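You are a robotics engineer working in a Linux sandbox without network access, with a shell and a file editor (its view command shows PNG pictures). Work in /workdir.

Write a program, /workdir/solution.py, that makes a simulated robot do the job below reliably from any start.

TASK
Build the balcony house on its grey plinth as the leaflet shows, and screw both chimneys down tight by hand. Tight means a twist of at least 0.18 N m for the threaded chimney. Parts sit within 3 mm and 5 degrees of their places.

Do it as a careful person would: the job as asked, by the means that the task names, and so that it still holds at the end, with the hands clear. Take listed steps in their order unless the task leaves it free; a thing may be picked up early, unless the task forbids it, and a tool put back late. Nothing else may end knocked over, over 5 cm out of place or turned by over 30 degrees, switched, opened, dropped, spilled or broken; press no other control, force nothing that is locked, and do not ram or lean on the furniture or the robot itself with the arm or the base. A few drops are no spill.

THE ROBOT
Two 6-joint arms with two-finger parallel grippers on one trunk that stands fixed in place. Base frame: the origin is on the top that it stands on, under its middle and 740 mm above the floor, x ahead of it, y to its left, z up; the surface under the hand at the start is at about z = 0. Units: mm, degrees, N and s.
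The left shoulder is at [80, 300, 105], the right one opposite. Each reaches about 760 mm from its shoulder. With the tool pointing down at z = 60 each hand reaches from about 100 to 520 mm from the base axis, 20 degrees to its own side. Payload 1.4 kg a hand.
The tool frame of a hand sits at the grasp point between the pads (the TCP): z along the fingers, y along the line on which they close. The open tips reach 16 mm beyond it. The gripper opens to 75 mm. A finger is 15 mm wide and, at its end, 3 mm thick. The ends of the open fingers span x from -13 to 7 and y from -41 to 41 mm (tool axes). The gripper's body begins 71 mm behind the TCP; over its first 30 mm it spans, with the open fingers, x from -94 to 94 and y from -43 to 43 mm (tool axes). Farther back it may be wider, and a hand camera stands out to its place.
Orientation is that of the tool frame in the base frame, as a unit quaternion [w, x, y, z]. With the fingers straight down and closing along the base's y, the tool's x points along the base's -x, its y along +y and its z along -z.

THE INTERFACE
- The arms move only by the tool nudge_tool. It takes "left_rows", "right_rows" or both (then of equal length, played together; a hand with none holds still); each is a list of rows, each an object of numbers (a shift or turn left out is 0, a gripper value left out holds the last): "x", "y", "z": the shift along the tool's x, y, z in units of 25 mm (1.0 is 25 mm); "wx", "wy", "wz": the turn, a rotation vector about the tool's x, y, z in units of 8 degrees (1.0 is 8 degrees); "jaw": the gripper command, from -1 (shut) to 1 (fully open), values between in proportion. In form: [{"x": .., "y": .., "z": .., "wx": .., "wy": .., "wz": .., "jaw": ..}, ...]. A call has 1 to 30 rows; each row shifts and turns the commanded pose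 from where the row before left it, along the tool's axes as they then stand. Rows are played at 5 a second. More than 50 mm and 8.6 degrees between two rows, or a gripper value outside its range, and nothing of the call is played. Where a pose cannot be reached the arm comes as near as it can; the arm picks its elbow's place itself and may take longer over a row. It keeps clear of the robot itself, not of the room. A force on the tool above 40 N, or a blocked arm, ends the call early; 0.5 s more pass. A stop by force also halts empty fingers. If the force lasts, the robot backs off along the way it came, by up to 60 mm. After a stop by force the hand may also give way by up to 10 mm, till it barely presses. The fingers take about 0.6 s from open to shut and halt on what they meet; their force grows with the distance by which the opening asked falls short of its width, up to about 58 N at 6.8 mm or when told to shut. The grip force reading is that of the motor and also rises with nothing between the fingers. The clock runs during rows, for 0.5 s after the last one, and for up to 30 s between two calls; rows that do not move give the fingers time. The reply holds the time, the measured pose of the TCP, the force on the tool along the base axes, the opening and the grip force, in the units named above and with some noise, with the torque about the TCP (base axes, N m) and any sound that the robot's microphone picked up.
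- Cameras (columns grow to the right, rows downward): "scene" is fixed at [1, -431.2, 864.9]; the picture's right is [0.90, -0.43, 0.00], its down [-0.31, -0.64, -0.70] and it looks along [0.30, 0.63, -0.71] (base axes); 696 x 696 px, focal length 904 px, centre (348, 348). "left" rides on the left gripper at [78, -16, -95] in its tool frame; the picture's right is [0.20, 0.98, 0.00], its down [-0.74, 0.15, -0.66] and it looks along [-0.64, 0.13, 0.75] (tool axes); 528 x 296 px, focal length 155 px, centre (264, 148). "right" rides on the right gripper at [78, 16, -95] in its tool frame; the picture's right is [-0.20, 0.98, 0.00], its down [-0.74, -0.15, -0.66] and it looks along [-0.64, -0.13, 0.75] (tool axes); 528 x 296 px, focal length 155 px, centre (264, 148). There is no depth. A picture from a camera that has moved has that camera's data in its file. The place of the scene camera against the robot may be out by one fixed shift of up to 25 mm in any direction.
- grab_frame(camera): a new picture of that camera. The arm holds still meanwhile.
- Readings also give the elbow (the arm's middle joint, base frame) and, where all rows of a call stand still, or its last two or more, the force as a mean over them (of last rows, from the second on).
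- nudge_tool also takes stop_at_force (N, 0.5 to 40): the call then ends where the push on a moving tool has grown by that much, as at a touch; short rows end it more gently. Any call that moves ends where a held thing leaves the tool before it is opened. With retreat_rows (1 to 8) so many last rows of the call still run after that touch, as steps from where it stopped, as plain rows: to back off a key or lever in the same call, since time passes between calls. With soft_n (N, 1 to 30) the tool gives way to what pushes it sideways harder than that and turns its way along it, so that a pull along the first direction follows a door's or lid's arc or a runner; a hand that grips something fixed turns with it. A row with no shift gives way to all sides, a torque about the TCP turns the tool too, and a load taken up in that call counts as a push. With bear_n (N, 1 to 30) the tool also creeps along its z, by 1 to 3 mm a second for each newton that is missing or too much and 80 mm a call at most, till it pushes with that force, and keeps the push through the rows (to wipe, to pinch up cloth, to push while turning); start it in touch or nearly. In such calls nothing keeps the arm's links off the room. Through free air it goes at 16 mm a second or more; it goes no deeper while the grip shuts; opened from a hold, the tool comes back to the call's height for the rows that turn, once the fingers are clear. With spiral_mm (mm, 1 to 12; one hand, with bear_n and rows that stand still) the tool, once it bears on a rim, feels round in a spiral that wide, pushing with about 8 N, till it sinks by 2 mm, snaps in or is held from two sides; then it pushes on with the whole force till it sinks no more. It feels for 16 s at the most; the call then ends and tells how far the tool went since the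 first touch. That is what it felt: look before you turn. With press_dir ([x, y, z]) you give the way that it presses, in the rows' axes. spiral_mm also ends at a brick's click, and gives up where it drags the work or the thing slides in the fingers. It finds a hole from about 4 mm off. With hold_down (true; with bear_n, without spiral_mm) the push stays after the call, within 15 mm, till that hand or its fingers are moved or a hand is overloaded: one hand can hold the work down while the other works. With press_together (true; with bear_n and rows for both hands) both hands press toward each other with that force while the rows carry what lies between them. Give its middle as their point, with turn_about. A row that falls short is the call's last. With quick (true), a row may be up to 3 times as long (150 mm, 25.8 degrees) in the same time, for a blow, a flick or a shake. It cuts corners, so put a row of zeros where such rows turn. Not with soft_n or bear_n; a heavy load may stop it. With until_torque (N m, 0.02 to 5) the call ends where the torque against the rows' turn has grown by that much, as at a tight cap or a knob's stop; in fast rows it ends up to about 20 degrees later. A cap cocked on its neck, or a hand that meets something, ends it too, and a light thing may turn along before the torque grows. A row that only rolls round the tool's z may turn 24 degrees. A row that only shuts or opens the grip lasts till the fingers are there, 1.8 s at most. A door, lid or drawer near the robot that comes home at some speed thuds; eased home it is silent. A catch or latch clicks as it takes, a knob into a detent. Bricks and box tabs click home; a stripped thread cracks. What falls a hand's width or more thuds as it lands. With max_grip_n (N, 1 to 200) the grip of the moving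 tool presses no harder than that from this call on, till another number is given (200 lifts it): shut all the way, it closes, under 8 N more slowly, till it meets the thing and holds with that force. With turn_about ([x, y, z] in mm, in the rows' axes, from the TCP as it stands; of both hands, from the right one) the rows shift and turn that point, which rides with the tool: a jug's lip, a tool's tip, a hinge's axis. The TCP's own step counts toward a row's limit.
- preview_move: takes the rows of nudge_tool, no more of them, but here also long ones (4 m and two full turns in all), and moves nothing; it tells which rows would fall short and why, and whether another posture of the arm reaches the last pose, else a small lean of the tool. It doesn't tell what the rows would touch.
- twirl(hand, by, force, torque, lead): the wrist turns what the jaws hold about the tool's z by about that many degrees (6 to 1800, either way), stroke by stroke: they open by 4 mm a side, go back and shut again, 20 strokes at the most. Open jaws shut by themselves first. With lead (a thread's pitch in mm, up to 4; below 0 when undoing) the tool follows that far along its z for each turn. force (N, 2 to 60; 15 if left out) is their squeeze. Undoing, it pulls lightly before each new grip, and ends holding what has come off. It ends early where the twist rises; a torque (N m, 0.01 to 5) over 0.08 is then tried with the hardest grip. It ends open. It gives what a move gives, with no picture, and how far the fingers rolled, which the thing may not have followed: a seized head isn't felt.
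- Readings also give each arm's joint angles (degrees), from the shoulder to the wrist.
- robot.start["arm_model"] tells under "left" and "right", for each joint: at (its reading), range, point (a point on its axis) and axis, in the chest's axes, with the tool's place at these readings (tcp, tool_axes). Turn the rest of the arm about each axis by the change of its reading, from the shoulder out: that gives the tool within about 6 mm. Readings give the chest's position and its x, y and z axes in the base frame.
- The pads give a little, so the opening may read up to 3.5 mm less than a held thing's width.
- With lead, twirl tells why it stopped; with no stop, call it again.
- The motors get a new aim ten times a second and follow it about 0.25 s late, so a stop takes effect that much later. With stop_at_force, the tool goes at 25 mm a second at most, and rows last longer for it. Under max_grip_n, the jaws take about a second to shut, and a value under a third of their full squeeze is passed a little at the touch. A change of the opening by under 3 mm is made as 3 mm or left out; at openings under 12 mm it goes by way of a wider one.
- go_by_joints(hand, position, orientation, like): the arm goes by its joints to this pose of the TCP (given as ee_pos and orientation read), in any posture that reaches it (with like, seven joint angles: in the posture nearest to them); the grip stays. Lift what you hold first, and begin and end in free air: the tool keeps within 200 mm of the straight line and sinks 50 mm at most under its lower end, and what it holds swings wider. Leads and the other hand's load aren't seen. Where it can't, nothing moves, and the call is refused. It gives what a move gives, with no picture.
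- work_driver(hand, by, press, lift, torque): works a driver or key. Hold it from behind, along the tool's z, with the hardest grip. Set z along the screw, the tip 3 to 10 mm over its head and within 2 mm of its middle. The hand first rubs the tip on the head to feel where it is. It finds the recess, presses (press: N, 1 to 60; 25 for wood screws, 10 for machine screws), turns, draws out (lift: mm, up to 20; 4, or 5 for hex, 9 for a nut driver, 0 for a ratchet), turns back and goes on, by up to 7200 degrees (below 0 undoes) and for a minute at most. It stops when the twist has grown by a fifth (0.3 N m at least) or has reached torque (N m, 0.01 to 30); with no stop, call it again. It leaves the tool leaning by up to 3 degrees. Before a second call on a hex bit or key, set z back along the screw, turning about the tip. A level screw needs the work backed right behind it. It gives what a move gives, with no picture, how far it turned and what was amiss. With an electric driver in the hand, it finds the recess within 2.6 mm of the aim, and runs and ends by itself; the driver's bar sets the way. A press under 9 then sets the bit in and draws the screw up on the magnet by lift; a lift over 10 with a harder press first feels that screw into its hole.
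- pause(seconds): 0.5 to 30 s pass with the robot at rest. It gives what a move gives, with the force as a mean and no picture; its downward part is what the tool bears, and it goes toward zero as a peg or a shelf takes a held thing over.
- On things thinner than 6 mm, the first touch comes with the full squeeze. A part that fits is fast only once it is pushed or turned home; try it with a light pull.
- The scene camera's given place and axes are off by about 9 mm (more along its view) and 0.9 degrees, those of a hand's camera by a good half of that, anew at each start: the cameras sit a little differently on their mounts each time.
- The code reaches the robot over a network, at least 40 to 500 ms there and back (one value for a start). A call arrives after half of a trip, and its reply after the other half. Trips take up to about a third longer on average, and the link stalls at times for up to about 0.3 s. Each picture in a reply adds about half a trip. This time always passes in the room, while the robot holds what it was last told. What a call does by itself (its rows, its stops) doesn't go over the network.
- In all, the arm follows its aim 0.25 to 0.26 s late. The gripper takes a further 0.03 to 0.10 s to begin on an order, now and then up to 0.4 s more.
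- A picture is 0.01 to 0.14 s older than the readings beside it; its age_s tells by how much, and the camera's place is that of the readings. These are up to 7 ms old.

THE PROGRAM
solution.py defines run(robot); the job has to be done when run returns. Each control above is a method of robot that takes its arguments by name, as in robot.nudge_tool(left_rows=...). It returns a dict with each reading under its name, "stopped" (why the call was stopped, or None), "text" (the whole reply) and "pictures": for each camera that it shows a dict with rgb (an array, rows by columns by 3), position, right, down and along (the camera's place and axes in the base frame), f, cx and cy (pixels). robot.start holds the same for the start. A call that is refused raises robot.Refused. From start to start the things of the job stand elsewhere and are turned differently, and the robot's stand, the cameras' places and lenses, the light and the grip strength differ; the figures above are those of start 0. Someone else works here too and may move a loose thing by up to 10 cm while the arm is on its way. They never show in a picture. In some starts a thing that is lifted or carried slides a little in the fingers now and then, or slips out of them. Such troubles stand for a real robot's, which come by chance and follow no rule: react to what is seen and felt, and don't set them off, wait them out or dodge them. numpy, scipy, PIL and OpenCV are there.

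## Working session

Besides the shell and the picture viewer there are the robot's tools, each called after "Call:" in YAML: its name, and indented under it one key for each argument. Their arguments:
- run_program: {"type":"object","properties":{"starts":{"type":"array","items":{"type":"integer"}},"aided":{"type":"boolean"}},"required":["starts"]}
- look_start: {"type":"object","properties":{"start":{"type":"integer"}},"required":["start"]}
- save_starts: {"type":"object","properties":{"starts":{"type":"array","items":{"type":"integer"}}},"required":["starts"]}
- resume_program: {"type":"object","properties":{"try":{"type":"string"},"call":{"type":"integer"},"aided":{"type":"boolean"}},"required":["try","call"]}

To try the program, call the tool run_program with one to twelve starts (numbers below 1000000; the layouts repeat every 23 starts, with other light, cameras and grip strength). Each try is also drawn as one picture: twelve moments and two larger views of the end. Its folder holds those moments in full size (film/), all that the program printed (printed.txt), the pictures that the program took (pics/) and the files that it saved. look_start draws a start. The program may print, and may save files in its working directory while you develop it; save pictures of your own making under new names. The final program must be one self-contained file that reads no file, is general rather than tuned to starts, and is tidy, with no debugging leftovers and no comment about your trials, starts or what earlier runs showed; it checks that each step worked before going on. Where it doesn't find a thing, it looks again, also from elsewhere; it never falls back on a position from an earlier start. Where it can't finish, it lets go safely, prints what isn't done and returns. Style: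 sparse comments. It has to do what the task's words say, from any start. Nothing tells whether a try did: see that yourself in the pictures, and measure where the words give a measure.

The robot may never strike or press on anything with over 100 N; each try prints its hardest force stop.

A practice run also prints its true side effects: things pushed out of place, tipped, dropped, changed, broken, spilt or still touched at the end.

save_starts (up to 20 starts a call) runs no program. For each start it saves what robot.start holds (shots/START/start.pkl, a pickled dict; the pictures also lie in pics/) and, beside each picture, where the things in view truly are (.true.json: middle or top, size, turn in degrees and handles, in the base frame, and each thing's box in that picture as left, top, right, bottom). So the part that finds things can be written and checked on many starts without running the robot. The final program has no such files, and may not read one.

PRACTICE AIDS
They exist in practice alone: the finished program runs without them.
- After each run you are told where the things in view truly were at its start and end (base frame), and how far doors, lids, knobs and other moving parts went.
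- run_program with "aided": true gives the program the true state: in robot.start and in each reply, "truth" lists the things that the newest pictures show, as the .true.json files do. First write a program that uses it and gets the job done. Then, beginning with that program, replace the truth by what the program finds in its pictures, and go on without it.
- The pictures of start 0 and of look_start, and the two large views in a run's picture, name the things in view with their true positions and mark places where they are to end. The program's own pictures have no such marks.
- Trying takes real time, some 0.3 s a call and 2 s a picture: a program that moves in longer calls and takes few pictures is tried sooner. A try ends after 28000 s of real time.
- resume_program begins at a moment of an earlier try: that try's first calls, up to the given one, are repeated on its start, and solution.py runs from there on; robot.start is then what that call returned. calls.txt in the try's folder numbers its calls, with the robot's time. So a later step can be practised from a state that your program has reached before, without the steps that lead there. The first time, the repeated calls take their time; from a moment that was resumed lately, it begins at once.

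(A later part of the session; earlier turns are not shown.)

```bash
cd /workdir && cat src/plan.py
```

```text
from arm import *

# ---------------------------------------------------------------- clearance, grasps and routes

AMPLE = 12.0
CLUTTER_HEIGHT = 62.0
TABLE_RISE = 80.0
FINGER_PLAY = 12.0
LEG_COST = 12.0
PAD = 9.5
TILTS = (0, -10, 10, -16, 16, -24, 24)
# So far from an arm's foot and so skew to it, the house can be reached from its end and its front.
SITE_DISTANCE, SITE_SKEW = 380.0, 54.0
# Where the pads may meet on a part: point, closing axis, width, cost.
PINCHES = {
    "plinth": [((68 * k, -32, 42), 1, 8.4, 0) for k in BOTH],
    "ground storey": [((x * k, 1.65, z), 1, 43.3, cost) for k in BOTH
                      for x, z, cost in ((42, 54, 0), (54, 52, 0.5), (54, 40, 0.5))],
    "upper storey": [((0, 0, 54), 1, 46.6, 0)] + [((60 * k, 1.65, z), 1, 43.3, 1) for k in BOTH for z in (40, 55)],
    "door": [((0, 0, 56), 0, 36, 0), ((0, 0, 54), 1, 8, 2)],
    "shutter": [((0, 0, 56), 0, 28, 0), ((0, 0, 54), 1, 8, 2)],
    "floor": [((x, -37.5, z), 1, 20, abs(x) / 25 + (z - 14.6) / 2) for x in (-36, 0, 36) for z in (14.6, 17.2)],
    "baluster": [((0, 0, 22), 1, 12.6, 0)],
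    "handrail": [((x, 0, z), 1, 16, abs(x) / 25 + z - 8) for x in (-36, 0, 36) for z in (8, 10.4)],
    "roof": [((x, 0, z), 1, 22, abs(x) / 15 + (z - 29.4) / 2) for x in (-22, 0, 22) for z in (29.4, 32)],
    "chimney": [((0, 0, 20), 1, 24.2, 0)],
}
TOPPLED_PINCHES = {
    "ground storey": [((x, y, 35), 2, 70, 2) for x in (-45, 45) for y in (-6, 8)]
    + [((54 * k, 1.65, 16), 1, 43.3, 1) for k in BOTH],
    "upper storey": [((0, y, 36), 2, 72, 2) for y in (-6, 8)] + [((60 * k, 1.65, 16), 1, 43.3, 1) for k in BOTH],
    "door": [((0, y, z), 0, 36, abs(y) / 2) for y in (-6.5, -4, 4, 6.5) for z in (25, 40)],
    "shutter": [((0, y, z), 0, 28, abs(y) / 2) for y in (-6.5, -4, 4, 6.5) for z in (25, 40)],
    "floor": [((70 * k, -37.5, 8.9), 2, 17.8, 2) for k in BOTH],
    "baluster": [((x, 0, 19), 1, 12.6, abs(x) / 2) for x in (-4.2, -2, 2, 4.2)],
    "handrail": [((x, y, 5.4), 2, 10.8, 1 + abs(x) / 25) for x in (-36, 0, 36) for y in (-2.5, 2.5)],
    "roof": [((75 * k, 0, 18), 2, 36, 2) for k in BOTH],
    "chimney": [((0, 0, 14), 1, 20.2, 1)],
}
# The leaflet's order. A part has its seat on a host, meets its guide at entry above the seat,
# and is let go at release above it.
Step = collections.namedtuple("Step", "name host seat entry release")
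STEPS = [Step("ground storey", "plinth", (0, 27.7, 19.7), 192.3, 0),
         Step("door", "ground storey", (0, -15.25, 4.7), 65.3, 22),
         Step("floor", "plinth", (0, 5.5, 89.7), 122.3, 0),
         Step("upper storey", "plinth", (0, 27.7, 96.5), 115.5, 0),
         *[Step("shutter", "upper storey", (30 * k, -15.25, 4.7), 67.3, 24) for k in BOTH],
         *[Step("baluster", "floor", (x, -37.5, 7.8), 10, 0) for x in PEG_X],
         Step("handrail", "floor", (0, -37.5, 39.8), 7.4, 0),
         Step("roof", "plinth", (0, 28, 168.5), 43.5, 0),
         *[Step("chimney", "plinth", (45 * k, 28, 204.5), 7.5, 0) for k in BOTH]]
Leg = collections.namedtuple("Leg", "part arm take opening grasp width place twin final")
Drag = collections.namedtuple("Drag", "arm grasp width path")
HULL_CUTS = {"plinth": range(6), "floor": (0, 1, 2), "roof": (0, 1, 2), "baluster": (0, 5, 6)}


def hulls(name, T):
    """A thing as rounded boxes: frame, half sizes, radius."""
    if name == "leaflet":
        return [(T @ shift((0, -29, 132)) @ rx(-27) @ shift((0, 20, 0)), np.array([210, 20, 150]), 4)]
    shape, cuts = SHAPES[name], HULL_CUTS.get(name, (0, None))
    bounds = [(shape.low[a:b].min(0), shape.high[a:b].max(0)) for a, b in zip(cuts, cuts[1:])]
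    return [(T @ shift((low + high) / 2), (high - low) / 2, 0) for low, high in bounds]


def capsule(T, a, b, radius):
    a, b = apply(T, [a, b])
    frame = shift((a + b) / 2)
    frame[:3, :3] = np.linalg.svd([b - a])[2].T
    return frame, np.array([norm(b - a) / 2, 0, 0]), radius


@functools.cache
def skin(name):
    points = []
    for T, half, _ in hulls(name, np.eye(4)):
        grid = lattice(*(np.linspace(-h, h, int(h / 8) + 2) for h in half)).reshape(-1, 3)
        points.append(apply(T, grid[np.isclose(abs(grid), half).any(1)]))
    return np.concatenate(points)


def gaps(points, radii, obstacles, enough=AMPLE):
    """For each row of spheres, the least clearance from the obstacles."""
    flat = np.ascontiguousarray(points.reshape(-1, 3).T, np.float32)
    r = np.broadcast_to(np.float32(radii), points.shape[:-1]).ravel()
    least = np.full(len(r), enough, float)
    for T, half, radius in obstacles:
        reach = np.float32(abs(T[:3, :3]) @ half + radius + enough)
        near = np.nonzero(abs(flat[1] - np.float32(T[1, 3])) - r < reach[1])[0]
        for axis in (0, 2):
            near = near[abs(flat[axis, near] - T[axis, 3]) - r[near] < reach[axis]]
        if len(near):
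            out = abs((flat[:, near].T - T[:3, 3]) @ T[:3, :3]) - half
            gap = norm(out.clip(0)) + out.max(1).clip(None, 0) - radius - r[near]
            least[near] = np.minimum(least[near], gap)
    return least.reshape(points.shape[:-1]).min(-1)


def beads(a, b, radius, spacing=None):
    count = int(norm(np.subtract(a, b)) / (spacing or 1.3 * radius)) + 2
    return np.c_[np.linspace(a, b, count), np.full(count, radius)]


@functools.cache
def hand_spheres(hand):
    """Centres, radii with a margin, and the way in which each moves with the jaws."""
    finger = []
    for z in (14.5, 9, 2, -7, -18, -32, -48, -59):
        x, inner, outer = (np.interp(-z, -FINGER[:, 0], FINGER[:, k]) for k in (1, 2, 3))
        r, y = (outer - inner) / 2, (outer + inner) / 2
        finger.append(beads((x - 1 + r, y, z), (7 - r, y, z), r + 0.5 + (14.5 - z) / 25, 5 + 2 * r))
    finger = np.concatenate(finger)
    y = -20 * SIDE[hand]
    body = np.concatenate([beads((-86, k, -78), (-8, k, -78), 21) for k in (-26, 0, 26)] + [
        beads((80, y, -106), (88, y, -122), 25), beads((15, y / 2, -123), (60, y, -123), 19)])
    spheres = np.r_[finger, finger * (1, -1, 1, 1), body]
    return spheres[:, :3], spheres[:, 3], np.repeat([0.5, -0.5, 0], [len(finger), len(finger), len(body)])


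def hand_points(hand, opening):
    centres, radii, side = hand_spheres(hand)
    return centres + np.multiply.outer(opening, side)[..., None] * (0, 1, 0), radii


LIMB_SPHERES = [(k, beads(a, b, r + 7)) for k, a, b, r in LIMBS[2:]]


def opening_for(width):
    return np.minimum(width + FINGER_PLAY, FULLY_OPEN)


@functools.cache
def grasps(name, toppled=False):
    """Tool poses in a part's frame, with their widths and costs."""
    found = []
    for point, axis, width, cost in PINCHES[name] + (TOPPLED_PINCHES[name] if toppled else []):
        across = (rz(90), np.eye(4), rx(90))[axis]
        for flip, lean in itertools.product((0, 180), range(-180, 180, 15) if toppled else range(-42, 71, 7)):
            T = shift(point) @ across @ rz(flip) @ ry(180 - lean) @ shift(-PAD * UP)
            points, radii = hand_points("left", opening_for(width))
            if not (flip and name in SYMMETRY and not toppled) and gaps(
                    apply(T, points)[None], radii, hulls(name, np.eye(4)))[0] > 0:
                found.append((T, width, cost + (0 if toppled else abs(lean) / 30)))
    return tuple(np.array(column) for column in zip(*found))


def twins(name):
    """The turns that leave a part looking the same."""
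    return rz(np.linspace(0, 360, SYMMETRY.get(name, 1), endpoint=False))


def ways_to_grasp(part, tilts):
    """Each grasp on each twin, also tilted out of true to gain reach."""
    ways = list(itertools.product(twins(part.name), tilts))
    tools = grasps(part.name, part.toppled)[0] @ shift(PAD * UP)
    return (np.stack([twin @ tools @ rx(tilt) @ shift(-(PAD + abs(tilt) / 7) * UP) for twin, tilt in ways], 1),
            np.abs([tilt for _, tilt in ways]))


def sweep_gaps(paths, part):
    """The room between a part and the plinth on each of its paths."""
    rim = skin("plinth")[(skin("plinth")[:, 2] < 1) & (abs(skin("plinth")[:, :2]) > (84, 59)).any(1)]
    return gaps(apply_all(paths, rim + 5 * UP).reshape(len(paths), -1, 3), 0, hulls(part.name, part.world), 30)


class Room:
    """The things on the table and the two arms, and ways to move among them."""

    def __init__(self, robot):
        self.robot, self.arms = robot, [Arm(robot, hand) for hand in SIDE]
        self.parts, self.reserved, self.strip = [], [], None
        self.unknown_height = 228.0

    def other(self, arm):
        return self.arms[arm is self.arms[0]]

    def named(self, name):
        return [part for part in self.parts if part.name == name]

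    def loose(self):
        return [p for p in self.parts if p.parent is None and p.name not in FIXTURES + ("plinth",)]

    def things(self, without=()):
        return [hull for p in self.parts if p not in without for hull in hulls(p.name, p.world)] + [
            capsule(np.eye(4), *piece) for piece in MAST]

    def obstacles(self, arm, without=()):
        other = self.other(arm)
        links = other.model(other.q)
        return self.things([*without, arm.held]) + [capsule(links[k], *rest) for k, *rest in LIMBS] + [
            (links[-1] @ shift((0, 0, -60)), np.array([100, 55, 76]), 5)]

    def clearance(self, arm, q, opening, obstacles, ground=0.0, load=None):
        links = arm.model(q)
        points, radii = hand_points(arm.hand, opening)
        if load is not None:
            points, radii = np.r_[points, load], np.r_[radii, np.full(len(load), 4.0)]
        points = apply_all(links[-1], points)
        shoulder = [capsule(np.eye(4), *piece[1:]) for piece in LIMBS[1:3]]
        own = np.minimum(gaps(apply_all(inv(links[1]), points), radii, shoulder),
                         gaps(points, radii, [capsule(shift(arm.foot), (0, 0, 0), (0, 0, 70), 52)]))
        points = np.concatenate([points] + [apply_all(links[k], s[:, :3]) for k, s in LIMB_SPHERES[::-1]], 1)
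        radii = np.concatenate([radii] + [s[:, 3] for _, s in LIMB_SPHERES[::-1]])
        height = (points[..., 2] - radii)[:, :-len(LIMB_SPHERES[0][1])].min(1) - ground
        height = height if ground else np.where(height > 0, AMPLE, height)
        return np.min([own, height, gaps(points, radii, obstacles)], 0)

    def strain(self, arm, tools, opening, obstacles, rise=0.0):
        """The cost of coming down on tool poses from a height; infinite where it can't be done."""
        opening = np.broadcast_to(opening, tools.shape[:-2]).ravel()
        flat, cost = tools.reshape(-1, 4, 4), np.zeros(opening.shape)
        for height in {0.0, rise}:
            q = arm.joints(raised(flat, height))
            spare = np.minimum(q - LOW - (0, 0, 28, 0, 8, 0), HIGH - q - (0, 0, 0, 0, 8, 0)).min(1)
            cost = np.maximum(cost, np.where(spare > 0, 6 / (spare.clip(0) + 2) + q[:, 1].clip(25) / 20 - 1.25, np.inf))
        least = np.full(len(flat), AMPLE)
        for height in np.linspace(0, rise, math.ceil(rise / 28) + 1):
            alive = np.nonzero((cost < np.inf) & (least > 0))[0]
            for k in range(0, len(alive), 1000):
                i = alive[k:k + 1000]
                q = arm.joints(raised(flat[i], height))
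                least[i] = np.minimum(least[i], self.clearance(arm, q, opening[i], obstacles))
        return np.where(least > 0, cost + 8 / (least.clip(0) + 2), np.inf).reshape(tools.shape[:-2])

    def route(self, arm, goal, opening=None):
        """A free way through joint space, with less room asked for near its ends."""
        obstacles, opening = self.obstacles(arm), max(arm.width, opening or 0)
        load = apply(inv(arm.tool) @ arm.held.world, skin(arm.held.name)) if arm.held else None

        def room(q):
            return self.clearance(arm, q, opening, obstacles, self.unknown_height, load)

        def leg(a, b, mm, degrees):
            T = fk(arm.hand, np.linspace(a, b, 7))
            distance, angle = apart(T[:-1], T[1:])
            return np.linspace(a, b, int(6 * max(distance.max() / mm, angle.max() / degrees)) + 2)

        def free(a, b):
            q = leg(a, b, 14, 6)
            need = (at_ends - 1.5 + 0.6 * norm(q[:, None] - ends)).min(1).clip(None, AMPLE - 0.1)
            return (room(q) >= need).all()

        ends = np.array([arm.q, goal])
        at_ends = room(ends)
        trees, link = ([[ends[0]]], [[ends[1]]]), list(ends) if free(*ends) else None
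        for k in range(0 if link else 500):
            mine, theirs = trees[k % 2], trees[1 - k % 2]
            branch = mine[RANDOM.integers(len(mine))]
            step = (RANDOM.normal(size=6) * (0.6, 0.6, 0.7, 0.9, 0.6, 1) - (0, 0.5, 0.4, 0, 0, 0)) * min(9 + k / 2, 30)
            via = (branch[-1] + step + (theirs[0][0] - branch[-1]) * RANDOM.uniform(0, 1, 6) ** 2)
            via = via.clip(np.maximum(LOW, (-120, -45, 30, -80, 10, -180)), HIGH - 2)
            if room(via[None])[0] < AMPLE - 0.1 or not free(branch[-1], via):
                continue
            mine.append(branch + [via])
            near = sorted(theirs, key=lambda b: norm(b[-1] - via) + 15 * len(b))[:3]
            joined = next((mine[-1] + b[::-1] for b in near if free(via, b[-1])), None)
            if joined:
                link = joined[::-1] if k % 2 else joined
                break
        if link is None:
            raise Setback(f"no free way for the {arm.hand} arm")
        for k in range(len(link) - 2, 0, -1):
            if free(link[k - 1], link[k + 1]):
                del link[k]
        return np.concatenate([leg(a, b, 34, 8) for a, b in zip(link, link[1:])] + [ends[1:]])[1:]

    def travel(self, arm, goal, opening=None):
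        if arm.play(self.route(arm, goal, opening), opening) or abs(arm.q - goal).max() > 6:
            raise Setback(f"the {arm.hand} arm was held up on its way")

    def rest_joints(self, arm, outward=70.0):
        return arm.joints(shift(arm.foot) @ rz(outward * SIDE[arm.hand]) @ shift((290, 0, 285)) @ ry(145))

    def park(self, arm):
        if abs(arm.q - self.rest_joints(arm)).max() > 5:
            self.travel(arm, self.rest_joints(arm))

    def use(self, arm):
        self.park(self.other(arm))
        return arm

    def free_places(self, part, count):
        """Random poses on the kit's strip of the table with room all round."""
        ways = [np.eye(4)] * 2 + (rests(part.name, True) if part.toppled else [])
        ways = np.array(ways)[RANDOM.integers(len(ways), size=1500)]
        xy = RANDOM.uniform(*self.strip, (len(ways), 2))
        poses = shift(np.c_[xy, np.zeros(len(xy))]) @ rz(RANDOM.uniform(0, 360, len(xy))) @ ways
        points = apply_all(poses, skin(part.name))
        feet = [(shift(arm.foot), np.array([42, 100, 20]), 0) for arm in self.arms]
        gap = gaps(points, 0, self.things([part]) + self.reserved + feet, 30)
        gap *= ((points[..., :2] > self.strip[0]) & (points[..., :2] < self.strip[1])).all((1, 2))
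        best = np.argsort(-gap - RANDOM.uniform(0, 15, len(gap)))
        best = best[gap[best] > 12][:count]
        return poses[best], (30 - gap[best]) / 6

    def reach_costs(self, part, poses, rise, obstacles, tilts=(0,)):
        """Costs by pose, arm, grasp and way of taking that grasp."""
        _, widths, costs = grasps(part.name, part.toppled)
        tools, tilt = ways_to_grasp(part, tilts)
        opening = opening_for(widths[:, None] + tilt / 2)
        return np.stack([self.strain(arm, poses[:, None, None] @ tools, opening, obstacles, rise)
                         for arm in self.arms], 1) + costs[:, None] / 2 + tilt / 4

    def blocker(self, part, pose, rise, tilts):
        """A loose part that keeps the hands from a pose."""
        near = sorted((p for p in self.loose() if p is not part), key=lambda p: norm(p.middle - pose[:3, 3]))
        for k, other in enumerate(near):
            if self.reach_costs(part, pose[None], rise, self.things([part] + near[:k + 1]), tilts).min() < np.inf:
                return other
        raise Setback(f"neither hand can get at the {part.name} or its place")

    def next_leg(self, part, goal=None, rise=0.0, depth=0):
        """The next carry that brings a part nearer to its goal, or with none out of the way."""
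        tools, widths, _ = grasps(part.name, part.toppled)
        obstacles, poses = self.things([part]), part.world[None]
        for tilts in ((0,), TILTS):
            start = self.reach_costs(part, poses, TABLE_RISE, obstacles, tilts)[0]
            if start.min() < np.inf:
                break
        costs = [start]
        if goal is not None:
            poses = np.r_[poses, [goal]]
            costs += list(self.reach_costs(part, goal[None], rise, obstacles))
            costs[1][self.arms.index(self.other(self.builder()))] += 5
        for cost, pose, up, ways in zip(costs, poses, (TABLE_RISE, rise), (TILTS, (0,))):
            if cost.min() == np.inf and depth < 3:
                return self.next_leg(self.blocker(part, pose, up, ways), depth=depth + 1)
        crowding = np.zeros(len(poses))
        for batch in range(14):
            best = np.array([cost.min(2).ravel() for cost in costs])
            legs = np.array([(best + row).min(1) for row in best]) + LEG_COST + crowding
            legs[:, 0] = np.inf
            to_go = np.full(len(poses), np.inf)
            to_go[1:None if goal is None else 2] = 0
            for _ in range(4):
                to_go = np.minimum(to_go, (legs + to_go).min(1))
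            if to_go[0] < LEG_COST * (2.1 + 0.45 * batch):
                stop = (legs[0] + to_go).argmin()
                a, g = divmod((best[0] + best[stop]).argmin(), len(tools))
                takes, tilt = ways_to_grasp(part, tilts)
                k, twin = start[a, g].argmin(), twins(part.name)[costs[stop][a, g].argmin()]
                self.dbg = batch, to_go[0], tilt[k]  # DEV
                return Leg(part, self.arms[a], takes[g, k], opening_for(widths[g] + tilt[k] / 2),
                           tools[g], widths[g], poses[stop], twin, goal is not None and stop == 1)
            more, crowded = self.free_places(part, np.clip(2500 // len(tools) // len(twins(part.name)), 6, 60))
            poses, crowding = np.r_[poses, more], np.r_[crowding, crowded]
            costs += list(self.reach_costs(part, more, TABLE_RISE, obstacles))
        raise Setback(f"found no way to bring the {part.name} to its place")

    def builder(self):
        return min(self.arms, key=lambda arm: norm(arm.foot - self.named("plinth")[0].middle))

    def handy(self, plinth, slack):
        out = plinth.world[:3, 3] - self.builder().foot
        skew = abs(wrap(heading(plinth.world[:, 1]) - heading(out)))
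        return abs(skew - SITE_SKEW) < slack and abs(norm(out) - SITE_DISTANCE) < 35 + 2 * slack

    def shuts_in(self, site, without):
        """Whether a house on that site would keep the hands from a part."""
        house = hulls("plinth", site) + [(site @ shift((0, 15, 140)), np.array([85, 57, 50]), 0)]
        near = [p for p in self.loose() if p not in without and norm(p.middle - site[:3, 3]) < 220]
        return any(self.reach_costs(p, p.world[None], TABLE_RISE, self.things([p, *without]) + house, TILTS).min() > 12
                   for p in sorted(near, key=lambda p: norm(p.middle - site[:3, 3])))

    def plan_drag(self, plinth):
        """A way to slide the plinth to a handy pose that disturbs few parts."""
        arm, here, n = self.builder(), plinth.world, 1500
        bearing = heading(here[:3, 3] - arm.foot) + RANDOM.normal(0, 10, n)
        distance, skew = SITE_DISTANCE + RANDOM.uniform(-40, 35, n), SITE_SKEW * RANDOM.choice(BOTH, n)
        slide = arm.foot + rz(bearing)[:, :3, 0] * distance[:, None] - here[:3, 3]
        swivel, share = wrap(bearing + skew - heading(here[:, 1])), np.linspace(0, 1, 13)
        bulge = RANDOM.normal(size=(n, 1, 3)) * (15, 15, 0) * np.sin(np.pi * share)[:, None]
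        paths = shift(slide[:, None] * share[:, None] + bulge) @ here @ rz(
            swivel[:, None] * share ** RANDOM.uniform(1, 2, (n, 1)))
        cost = abs(swivel) / 40 + (norm(slide) + norm(bulge).max(1) + distance) / 80
        movable = [p for p in self.loose() if not p.racked]
        for part in self.parts:
            if part is not plinth and part.parent is None:
                gap, at_first = sweep_gaps(paths[:, 1:], part), sweep_gaps(paths[:1, :1], part)[0]
                cost += (3 if part in movable else 100) * (gap < min(9, at_first - 1)) - gap / 30
        tools, widths, grasp_costs = grasps("plinth")
        for _ in range(60):
            path = paths[cost.argmin()]
            cost += 50 * (apart(path[-1], paths[:, -1]) < np.array([[12], [20]])).all(0)
            gone = [p for p in movable if sweep_gaps(path[None, 1:], p)[0] < 9]
            obstacles, opening = self.things([plinth, *gone]), opening_for(widths)
            total = (grasp_costs + self.strain(arm, path[:, None] @ tools, opening, obstacles).max(0) + sum(
                self.strain(arm, T @ tools, opening, obstacles + hulls("plinth", T), TABLE_RISE) for T in path[[0, -1]]))
            if total.min() < np.inf and not self.shuts_in(path[-1], [plinth, *gone]):
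                return Drag(arm, tools[total.argmin()], widths[total.argmin()], path)
        raise Setback("found no way to turn the plinth")
```

```bash
cd /workdir && cat src/watch.py src/find.py
```

```text
from plan import *

# ---------------------------------------------------------------- looking and calibrating

HAND_VIEW_SPREAD = (0.3, 0.3, 0.3, 0.07, 0.07, 0.07)
SCENE_VIEW_SPREAD = (1.0, 1.0, 1.0, 0.03, 0.03, 0.03)
Shot = collections.namedtuple("Shot", "view arm q swing")


def fit_mount(arm, views):
    """Finds a hand camera's place from the open fingers in the mean of its pictures."""
    picture = dict(arm.robot.start["pictures"][arm.hand], rgb=np.mean([v.rgb for v in views], 0))
    fingers = Node(shift(500 * UP), shape=hand_shape(FULLY_OPEN, 0))
    camera = Node(fingers.T @ arm.given_mount, spread=ERROR_SPREAD[12:18])
    palm = Node(fingers.T, shape=Shape([box(ROBOT, -120, 12, -80, 80, -135, -57)]))
    view = View(picture, camera, [palm])
    Matcher(view).search([fingers], camera, camera.spread)
    outlines = align([view], [fingers], [camera], reaches=(3.0, 2.0, 1.5, 1.2))
    log("mount", arm.hand, twist(inv(camera.prior) @ camera.T), agreement(outlines))  # DEV
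    if agreement(outlines)[0] > 0.5:
        arm.error[12:18] = arm.expected[12:18] = twist(inv(camera.prior) @ camera.T)
        arm.certainty[12:18, 12:18] = normal_equations(outlines, [camera], 1.5)[0]


class Watch(Room):
    """Keeps the room's model true by looking."""

    def __init__(self, robot):
        super().__init__(robot)
        self.scene_node = Node(camera_pose(robot.start["pictures"]["scene"]), spread=(14, 14, 14, 0.6, 0.6, 0.6))
        self.greys = {}

    def scene(self):
        picture = self.robot.grab_frame(camera="scene")["pictures"]["scene"]
        node = Node(self.scene_node.T, spread=SCENE_VIEW_SPREAD)
        bodies = [MAST_BODY] + [body for arm in self.arms for body in arm.bodies()]
        return View(picture, node, bodies, self.greys.get("scene"))

    def look(self, arm):
        for _ in range(3):
            before = arm.tool
            picture = self.robot.grab_frame(camera=arm.hand)["pictures"][arm.hand]
            arm.note_pose(camera_pose(picture) @ inv(arm.given_mount))
            if apart(before, arm.tool)[0] < 0.6:
                break
            log("still moving", apart(before, arm.tool), level=2)  # DEV
        node = Node(arm.tool @ arm.mount(), spread=HAND_VIEW_SPREAD)
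        own = arm.bodies()
        bodies = [MAST_BODY, *self.other(arm).bodies(), *own[:3], Node(inv(arm.mount()), node, shape=own[-1].shape)]
        return View(picture, node, bodies, self.greys.get(arm.hand))

    def lookouts(self, arm, point, farthest):
        """Free postures from which a hand's camera sees a point, the nearest views first."""
        q = RANDOM.uniform((-100, -30, 35, -10, 25, -112), (85, 50, 135, 84, 155, 112), (5000, 6))
        tools = arm.model(q)[-1]
        x, y, z = apply_all(inv(tools @ arm.mount()), point[None])[:, 0].T
        hand = apply_all(tools, hand_shape(FULLY_OPEN, 0).corners[::3])
        good = (abs(x) < 0.8 * z) & (abs(y + 0.35 * z) < 0.4 * z) & (abs(hand[..., :2] - (270, 0)) < (230, 760)).all((1, 2))
        q, distance = q[good], norm(np.c_[x, y, z])[good]
        free = self.clearance(arm, q, FULLY_OPEN, self.obstacles(arm), self.unknown_height) > AMPLE - 0.1
        order = np.argsort(distance[free])
        return q[free][order[:max(6, (distance[free] < farthest).sum())]]

    def tour(self, arm, points, farthest):
        """Looks at each point from a posture unlike the others."""
        chosen, shots = [arm.q], []
        for point in points:
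            q = self.lookouts(self.use(arm), point, farthest)
            if len(q):
                chosen.append(q[norm((q[:, None] - chosen) * (1, 1, 1, 1, 1, 0.5)).min(1).argmax()])
        del chosen[0]
        while chosen:
            self.travel(arm, chosen.pop(abs(np.array(chosen) - arm.q).max(1).argmin()), FULLY_OPEN)
            shots.append(Shot(self.look(arm), arm, arm.q, arm.swing))
        return shots

    def calibrate(self, shots, scenes, reaches=(2.0, 1.2)):
        """Fits the arms' errors, the cameras and the parts to all the pictures together."""
        def predicted(shot, error):
            return shot.arm.model(shot.q, shot.swing, error)[-1] @ shot.arm.mount(error)

        def solve(H, g):
            n, m = len(g), len(ERROR_MEAN)
            H, g = np.pad(H, (0, 2 * m)), np.pad(g, (0, 2 * m))
            own = {arm: slice(n + k * m, n + k * m + m) for k, arm in enumerate(self.arms)}
            for arm, e in own.items():
                H[e, e], g[e] = arm.certainty, arm.certainty @ (arm.error - arm.expected)
            for k, (shot, J) in enumerate(zip(shots, slopes)):
                node, v, e = shot.view.node, slice(6 * k, 6 * k + 6), own[shot.arm]
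                H[e, v] = -J / node.spread ** 2
                H[v, e] = H[e, v].T
                H[e, e] -= H[e, v] @ J.T
                g[e] += H[e, v] @ twist(inv(node.prior) @ node.T)
            step = np.linalg.solve(H, g)
            for arm, e in own.items():
                arm.error = arm.error - step[e]
            for shot in shots:
                shot.view.node.prior = predicted(shot, shot.arm.error)
            return step[:n]

        slopes, nudges = [], 0.01 * np.eye(len(ERROR_MEAN))
        for shot in shots:
            prior = shot.view.node.prior = predicted(shot, shot.arm.error)
            slopes.append(100 * twist(inv(prior) @ np.array([predicted(shot, shot.arm.error + d) for d in nudges])))
        parts = [part for part in self.parts if part.name != "leaflet"]
        for part in parts:
            part.ground(30, 20)
        outlines = align([shot.view for shot in shots] + scenes, parts,
                         [shot.view.node for shot in shots] + [self.scene_node] + parts, self.parts, reaches, solve)
        for arm in self.arms:
            arm.node.T = arm.model(arm.q, arm.swing)[-1]
        return outlines

    def place_shot(self, shot, spread):
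        """Finds where a picture was taken from; tells whether the known parts fit it."""
        node = shot.view.node
        parts = [part for part in self.parts if part.name != "leaflet"]
        node.put(shot.arm.model(shot.q, shot.swing)[-1] @ shot.arm.mount(), 3 * np.array(spread))
        Matcher(shot.view).search(parts, node, spread, self.parts, count=int(300 * spread[0]))
        share, amount = agreement(align([shot.view], parts, [node], self.parts))
        log("shot", shot.arm.hand, spread[0], twist(inv(node.prior) @ node.T), round(share, 2), round(amount), level=2)  # DEV
        node.spread = np.array(HAND_VIEW_SPREAD)
        return share > 0.52 and amount > 50

    def place_shots(self, shots, scenes):
        placed = []
        for shot in shots * 2:
            if all(shot is not other for other in placed):
                before = sum(other.arm is shot.arm for other in placed)
                mm, degrees = (13, 2.7) if before < 2 else (6, 1.5) if before < 5 else (3, 0.6)
                if self.place_shot(shot, (mm,) * 3 + (degrees,) * 3):
                    placed.append(shot)
                    if before in (1, 4):
                        self.calibrate(placed, scenes, (1.5,))
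        self.calibrate(placed, scenes)
        return placed

    def first_sight(self, views):
        """Finds what the scene camera shows, and from that how it hangs over the table."""
        grey = self.greys["scene"] = commonest_grey(np.concatenate([view.table_colours() for view in views]))
        for view in views:
            view.node, view.grey = self.scene_node, grey
        for name in STOCK:
            before = len(self.parts)
            hunt([name], views, self.parts, slack=6 if before < 2 else 3 if before < 4 else 2)
            if before < len(self.parts) < 9:
                self.calibrate([], views)
        log("first sight", len(self.parts), self.missing())  # DEV
        if len(self.parts) < 3:
            raise Setback("the kit is not in sight")

    def first_tour(self, arm):
        middles = np.array([part.middle for part in self.parts if part.name != "leaflet"])
        near = np.resize(middles[np.argsort(norm(middles - arm.foot))], (8, 3))
        shots = self.tour(arm, (near + near.mean(0)) / 2, 430)
        views = [shot.view for shot in shots]
        fit_mount(arm, views)
        grey = self.greys[arm.hand] = commonest_grey(np.concatenate([view.table_colours() for view in views]))
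        for view in views:
            view.grey, view.robot_bodies[-1].T = grey, inv(arm.mount())
        return shots

    def missing(self):
        return [name for name in STOCK if lacking(name, self.parts) > (name == "leaflet")]

    def hunt_missing(self, views):
        for toppled in (False, True):
            hunt(self.missing(), views, self.parts, toppled)

    def search(self, hint=None):
        """Looks for missing parts round a hint, then all over the table."""
        stops = [] if hint is None else [hint, hint]
        if self.parts:
            middle = np.mean([part.middle for part in self.parts], 0)
            stops += sorted(lattice((170, 430), np.arange(-600, 601, 300), [0]).reshape(-1, 3),
                            key=lambda p: norm(p - (middle if hint is None else hint)))
        for point in stops:
            if not set(self.missing()) - set(FIXTURES):
                return
            arm = min(self.arms, key=lambda a: norm(a.foot - point))
            shots = self.tour(arm, [point * (1, 1, 0)] * 3, 340)
            self.hunt_missing([shot.view for shot in shots] + [self.scene()])
            log("searched", point, self.missing())  # DEV

    def survey(self):
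        """Gets the arms clear, finds the kit, and learns the errors of arms and cameras."""
        scenes = [self.scene()]
        for arm in self.arms:
            arm.line(raised(arm.tool, max(0, 165 - arm.tool[2, 3])), 30, opening=FULLY_OPEN)
            outward = SIDE[arm.hand] * heading(arm.tool[:3, 3] - arm.foot)
            arm.play(np.linspace(arm.q, self.rest_joints(arm, outward), 9)[1:])
        for arm in self.arms:
            self.park(arm)
        scenes.append(self.scene())
        self.first_sight(scenes)
        middle = np.mean([part.middle for part in self.parts], 0)
        order = sorted(self.arms, key=lambda arm: norm(arm.foot - middle))
        shots = self.place_shots([shot for arm in order for shot in self.first_tour(arm)], scenes)
        views = scenes[1:] + [shot.view for shot in shots]
        self.dev_shots = shots, scenes  # DEV
        review(self.parts, views)
        log("reviewed", len(shots), len(self.parts), self.missing())  # DEV
        self.hunt_missing(views)
        log("hunted", self.missing())  # DEV
        self.search()
        if not self.named("plinth") or not self.named("leaflet"):
            raise Setback("the plinth or the leaflet is not in sight")
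        self.unknown_height = CLUTTER_HEIGHT
        for arm in order[::-1]:
            big = sorted((p.middle for p in self.parts if 60 < p.shape.radius < 200), key=lambda p: norm(p - arm.foot))
            shots += [shot for shot in self.tour(arm, big[:6 if arm is order[0] else 3], 230)
                      if self.place_shot(shot, (2, 2, 2, 0.4, 0.4, 0.4))]
        outlines = self.calibrate(shots, scenes, (2.0, 1.4, 1.2))
        log("calibrated", len(shots), agreement(outlines), self.missing(), "rms", np.sqrt(np.mean([twist(inv(s.view.node.prior) @ s.view.node.T) ** 2 for s in shots], 0)))  # DEV
        for arm in self.arms: log(arm.hand, arm.error, level=2)  # DEV
        if agreement(outlines)[0] < 0.5:
            raise Setback("the pictures do not agree with one another")
        corners = np.concatenate([apply(p.world, p.shape.corners) for p in self.parts if p.name != "leaflet"])
        self.strip = np.array([(40, corners[:, 1].min()), (455, corners[:, 1].max())])
from see import *

# ---------------------------------------------------------------- finding things

STOCK = {"plinth": 1, "roof": 1, "floor": 1, "door": 1, "shutter": 2, "door rack": 1, "peg rack": 1,
         "leaflet": 2, "upper storey": 1, "ground storey": 1, "handrail": 1, "baluster": 4, "chimney": 2}
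FIXTURES = ("door rack", "peg rack", "leaflet")
SYMMETRY = {"roof": 2, "handrail": 2, "door rack": 2, "peg rack": 2, "chimney": 8, "baluster": 24}
LOOKALIKES = [("ground storey", "upper storey"), ("door rack", "peg rack")]
FACING_ROBOT = rz(-90)
RACK_FLOOR = 6.0
SIDES_DOWN = [rx(90), rx(-90), ry(90), ry(-90), rx(180)]
TOPPLED = {"ground storey": SIDES_DOWN, "upper storey": SIDES_DOWN, "door": SIDES_DOWN[:4] + [rx(0)],
           "shutter": SIDES_DOWN[:4] + [rx(0)], "floor": [rx(188.4)], "baluster": [rx(90)],
           "roof": [rx(221.5), rx(180)], "handrail": [rx(90)], "chimney": [rx(85.2)]}


def rests(name, toppled):
    """Poses in which a part may lie at the origin."""
    if not toppled:
        return [shift(UP * RACK_FLOOR * (name in ("door", "shutter")))]
    return [raised(R, -apply(R, SHAPES[name].corners)[:, 2].min()) for R in TOPPLED.get(name, [])]


class Part(Node):
    def __init__(self, name, T):
        super().__init__(T, shape=SHAPES[name])
        self.name = name

    @property
    def toppled(self):
        return bool(self.world[2, 2] < 0.9)

    @property
    def racked(self):
        return self.name in ("door", "shutter") and not self.toppled and self.world[2, 3] > RACK_FLOOR / 2

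    def loosen(self, slide, swivel, rise=0.25, tilt=0.15):
        """Sets the spread round the present pose, given along and across the table."""
        R = self.world[:3, :3] ** 2
        self.put(self.T, np.sqrt(np.square([(slide, slide, rise), (tilt, tilt, swivel)]) @ R).ravel())

    def ground(self, slide, swivel):
        """As loosen, round the nearest pose in which the part rests on the table."""
        ways = rests(self.name, False) + rests(self.name, True)
        rest = min(ways, key=lambda T: abs(T[2, 2] - self.T[2, 2]) * 30 + abs(T[2, 3] - self.T[2, 3])
                   + norm(T[2, :2] - self.T[2, :2]) * 30)
        level = untwist(np.r_[0, 0, 0, np.degrees(np.cross(rest[2, :3], self.T[2, :3]))])
        self.loosen(slide, swivel)
        self.prior = raised(self.T @ level, rest[2, 3] - self.T[2, 3])

    def depth_in(self, other):
        """How deep the middles of this part's solids lie in another's."""
        p = apply(inv(other.world) @ self.world, (self.shape.low + self.shape.high) / 2)[:, None]
        return np.minimum(p - other.shape.low, other.shape.high - p).min(2).max()


def sightings(view, name, toppled, known):
    """Places on the table where a picture shows a part's paint that nothing known explains."""
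    shape = SHAPES[name]
    height = np.mean([apply(rest, shape.middle)[2] for rest in rests(name, toppled)])
    paint, step = shape.paint[0], max(3.0, shape.radius / 16)
    grid = lattice(np.arange(-60, 720, step), np.arange(-860, 860, step), [16 if name == "plinth" else height])[:, :, 0]
    uv = view.project(grid)
    mass = lookup(view.paint_maps[paint], uv) / np.float32(255) * view.within(uv)
    mass[(mass < 0.4) | (norm(grid - view.eye) > min(0.15 * shape.radius, 3.2) * view.f)] = 0
    hit = cast(view.eye, unit(grid[mass > 0] - view.eye), [*known, *view.robot_bodies])[1]
    mass[mass > 0] *= ~np.isin(hit, (paint, ROBOT, PAPER, STEEL))
    size = 0.3 * shape.radius / step
    peak = cv2.GaussianBlur(mass, (0, 0), size) - 0.8 * cv2.GaussianBlur(mass, (0, 0), 3 * size)
    i, j = np.nonzero((peak == cv2.dilate(peak, np.ones((int(2 * size) * 2 + 1,) * 2))) & (peak > 0.08))
    return [(peak[i[k], j[k]], grid[i[k], j[k]], view) for k in np.argsort(-peak[i, j])[:7]]


def gathered(seen, radius):
    """Joins sightings of the same place: spots with their views, the likeliest first."""
    while seen:
        peaks, spots = (np.array([s[k] for s in seen]) for k in (0, 1))
        near = norm(spots[:, None] - spots) < radius
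        group = near[(near @ peaks ** 2).argmax()]
        yield sorted((s[1:] for s, inside in zip(seen, group) if inside),
                     key=lambda s: norm(s[0] - s[1].eye) / s[1].f + 9 * (not best_views([s[1]], s[0], 1, 30)))
        seen = [s for s, inside in zip(seen, group) if not inside]


def guesses(matcher, name, rest, spot, known):
    """The poses round a spot that suit one picture best."""
    shape, view = SHAPES[name], matcher.view
    period = 360 / SYMMETRY.get(name, 1) if rest[2, 2] > 0.9 else 360
    pixels = shape.radius * view.f / norm(spot - view.eye)
    blurs = (5.0, 2.4, 1.6) if pixels > 70 else (2.4, 1.6, 1.0) if pixels > 15 else (1.6, 1.0, 1.0)
    starts, swivel = rz(np.arange(0, period, 22.5)) @ rest, 7
    starts = shift((spot - apply_all(starts, shape.middle[None])[:, 0]) * (1, 1, 0)) @ starts
    if name == "leaflet":
        offsets = lattice((-40, 10, 60), (-90, -30, 30, 90), [-spot[2]]).reshape(-1, 3)
        starts, swivel = shift(spot + offsets) @ FACING_ROBOT, 0.5
    found = []
    for T in starts:
        part = Part(name, T)
        part.loosen(min(2 + shape.radius / 7, 22), swivel)
        found.append((matcher.search([part], part, part.spread, known, blurs, 400), part))
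    found.sort(key=lambda f: -f[0])
    return [part for score, part in found[:3] if score > max(0.2, 0.75 * found[0][0])]


def rate(part, outlines, views, others):
    """Tells from 0 to 1 how well a part suits the pictures; None if they hardly show it."""
    edges, amount = agreement(outlines, part)
    if amount < 3 + part.shape.radius / 5:
        return None
    colour = colour_agreement(views, part, [k for k in others if k is not part])
    part.dbg = edges, colour, amount  # DEV
    return edges * min(1.0, 0.15 + colour)


def judge(part, views, known, slack=1.0):
    others = [k for k in known if k is not part]
    part.loosen(6, 6, 0.25 * slack ** 2, 0.15 * slack)
    merit = rate(part, align(views, [part], [part], others), views, others)
    return 0.0 if merit is None or any(part.depth_in(k) > 3.5 for k in others) else merit


def best_views(views, point, count, rim=3):
    views = [v for v in views if v.within(v.project(point), rim)
             and cast(v.eye, unit([point - v.eye]), v.robot_bodies)[0][0] > norm(point - v.eye)]
    return sorted(views, key=lambda v: norm(point - v.eye) / v.f)[:count]


def lacking(name, known):
    return STOCK[name] - sum(part.name == name for part in known)


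def least_merit(name):
    return 0.3 if name == "leaflet" else 0.5


def best_reading(part, views, others, slack=1.0):
    """Tries a part as its lookalike and turned round; gives the merit and the best of them."""
    names = next((group for group in LOOKALIKES if part.name in group), [part.name])
    turns = [np.eye(4)] if part.name in (*SYMMETRY, "leaflet") and not part.toppled else [np.eye(4), rz(180)]
    if part.toppled:
        turns += [rx(180), ry(180)]
    middle, rated = part.shape.middle, []
    for name, half_turn in itertools.product(names, turns):
        option = Part(name, part.T @ shift(middle) @ half_turn @ shift(-middle))
        merit = judge(option, views, others, slack)
        amount = sum(Outline(view, option, others).weight.sum() for view in views) if len(turns) > 1 else 1
        rated.append((merit * amount ** 0.5, merit, option))
    log("reading", part.name, [np.round(r[:2], 2) for r in rated], level=2)  # DEV
    return max(rated, key=lambda r: r[0])[1:]


def hunt(names, views, known, toppled=False, slack=1.0):
    """Adds to the known parts those of these kinds that one view shows and others bear out."""
    seen = {name: [] for name in names if rests(name, toppled) and lacking(name, known)}
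    for view, name in itertools.product(views, seen):
        seen[name] += sightings(view, name, toppled, known)
    for name, shape in ((name, SHAPES[name]) for name in seen):
        for group in itertools.islice(gathered(seen[name], 8 + shape.radius / 2), lacking(name, known) + 3):
            for spot, view in group[:2 * bool(lacking(name, known))]:
                matcher, some = Matcher(view, shape.paint[0]), list(dict.fromkeys([view] + best_views(views, spot, 5)))
                rated = [(judge(part, some[:3], known, slack), part) for rest in rests(name, toppled)
                         for part in guesses(matcher, name, rest, spot, known)]
                merit, part = max(rated, key=lambda r: r[0], default=(0, None))
                if merit > 0.6 * least_merit(name):
                    merit, part = best_reading(part, some, known, slack)
                log("hunt", name, toppled, spot, len(group), merit, level=2)  # DEV
                if merit > least_merit(name) and lacking(part.name, known):
                    known.append(part)
                    break


def review(known, views):
    """Takes the best reading of each part, and drops what the views don't bear out."""
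    rated = [best_reading(part, best_views(views, part.middle, 7), [k for k in known if k is not part])
             for part in known]
    known.clear()
    for merit, part in sorted(rated, key=lambda r: -r[0]):
        if merit > 0.8 * least_merit(part.name) and lacking(part.name, known):
            known.append(part)
def log(*a, level=1): pass  # DEV
def snap(*a): pass  # DEV
```

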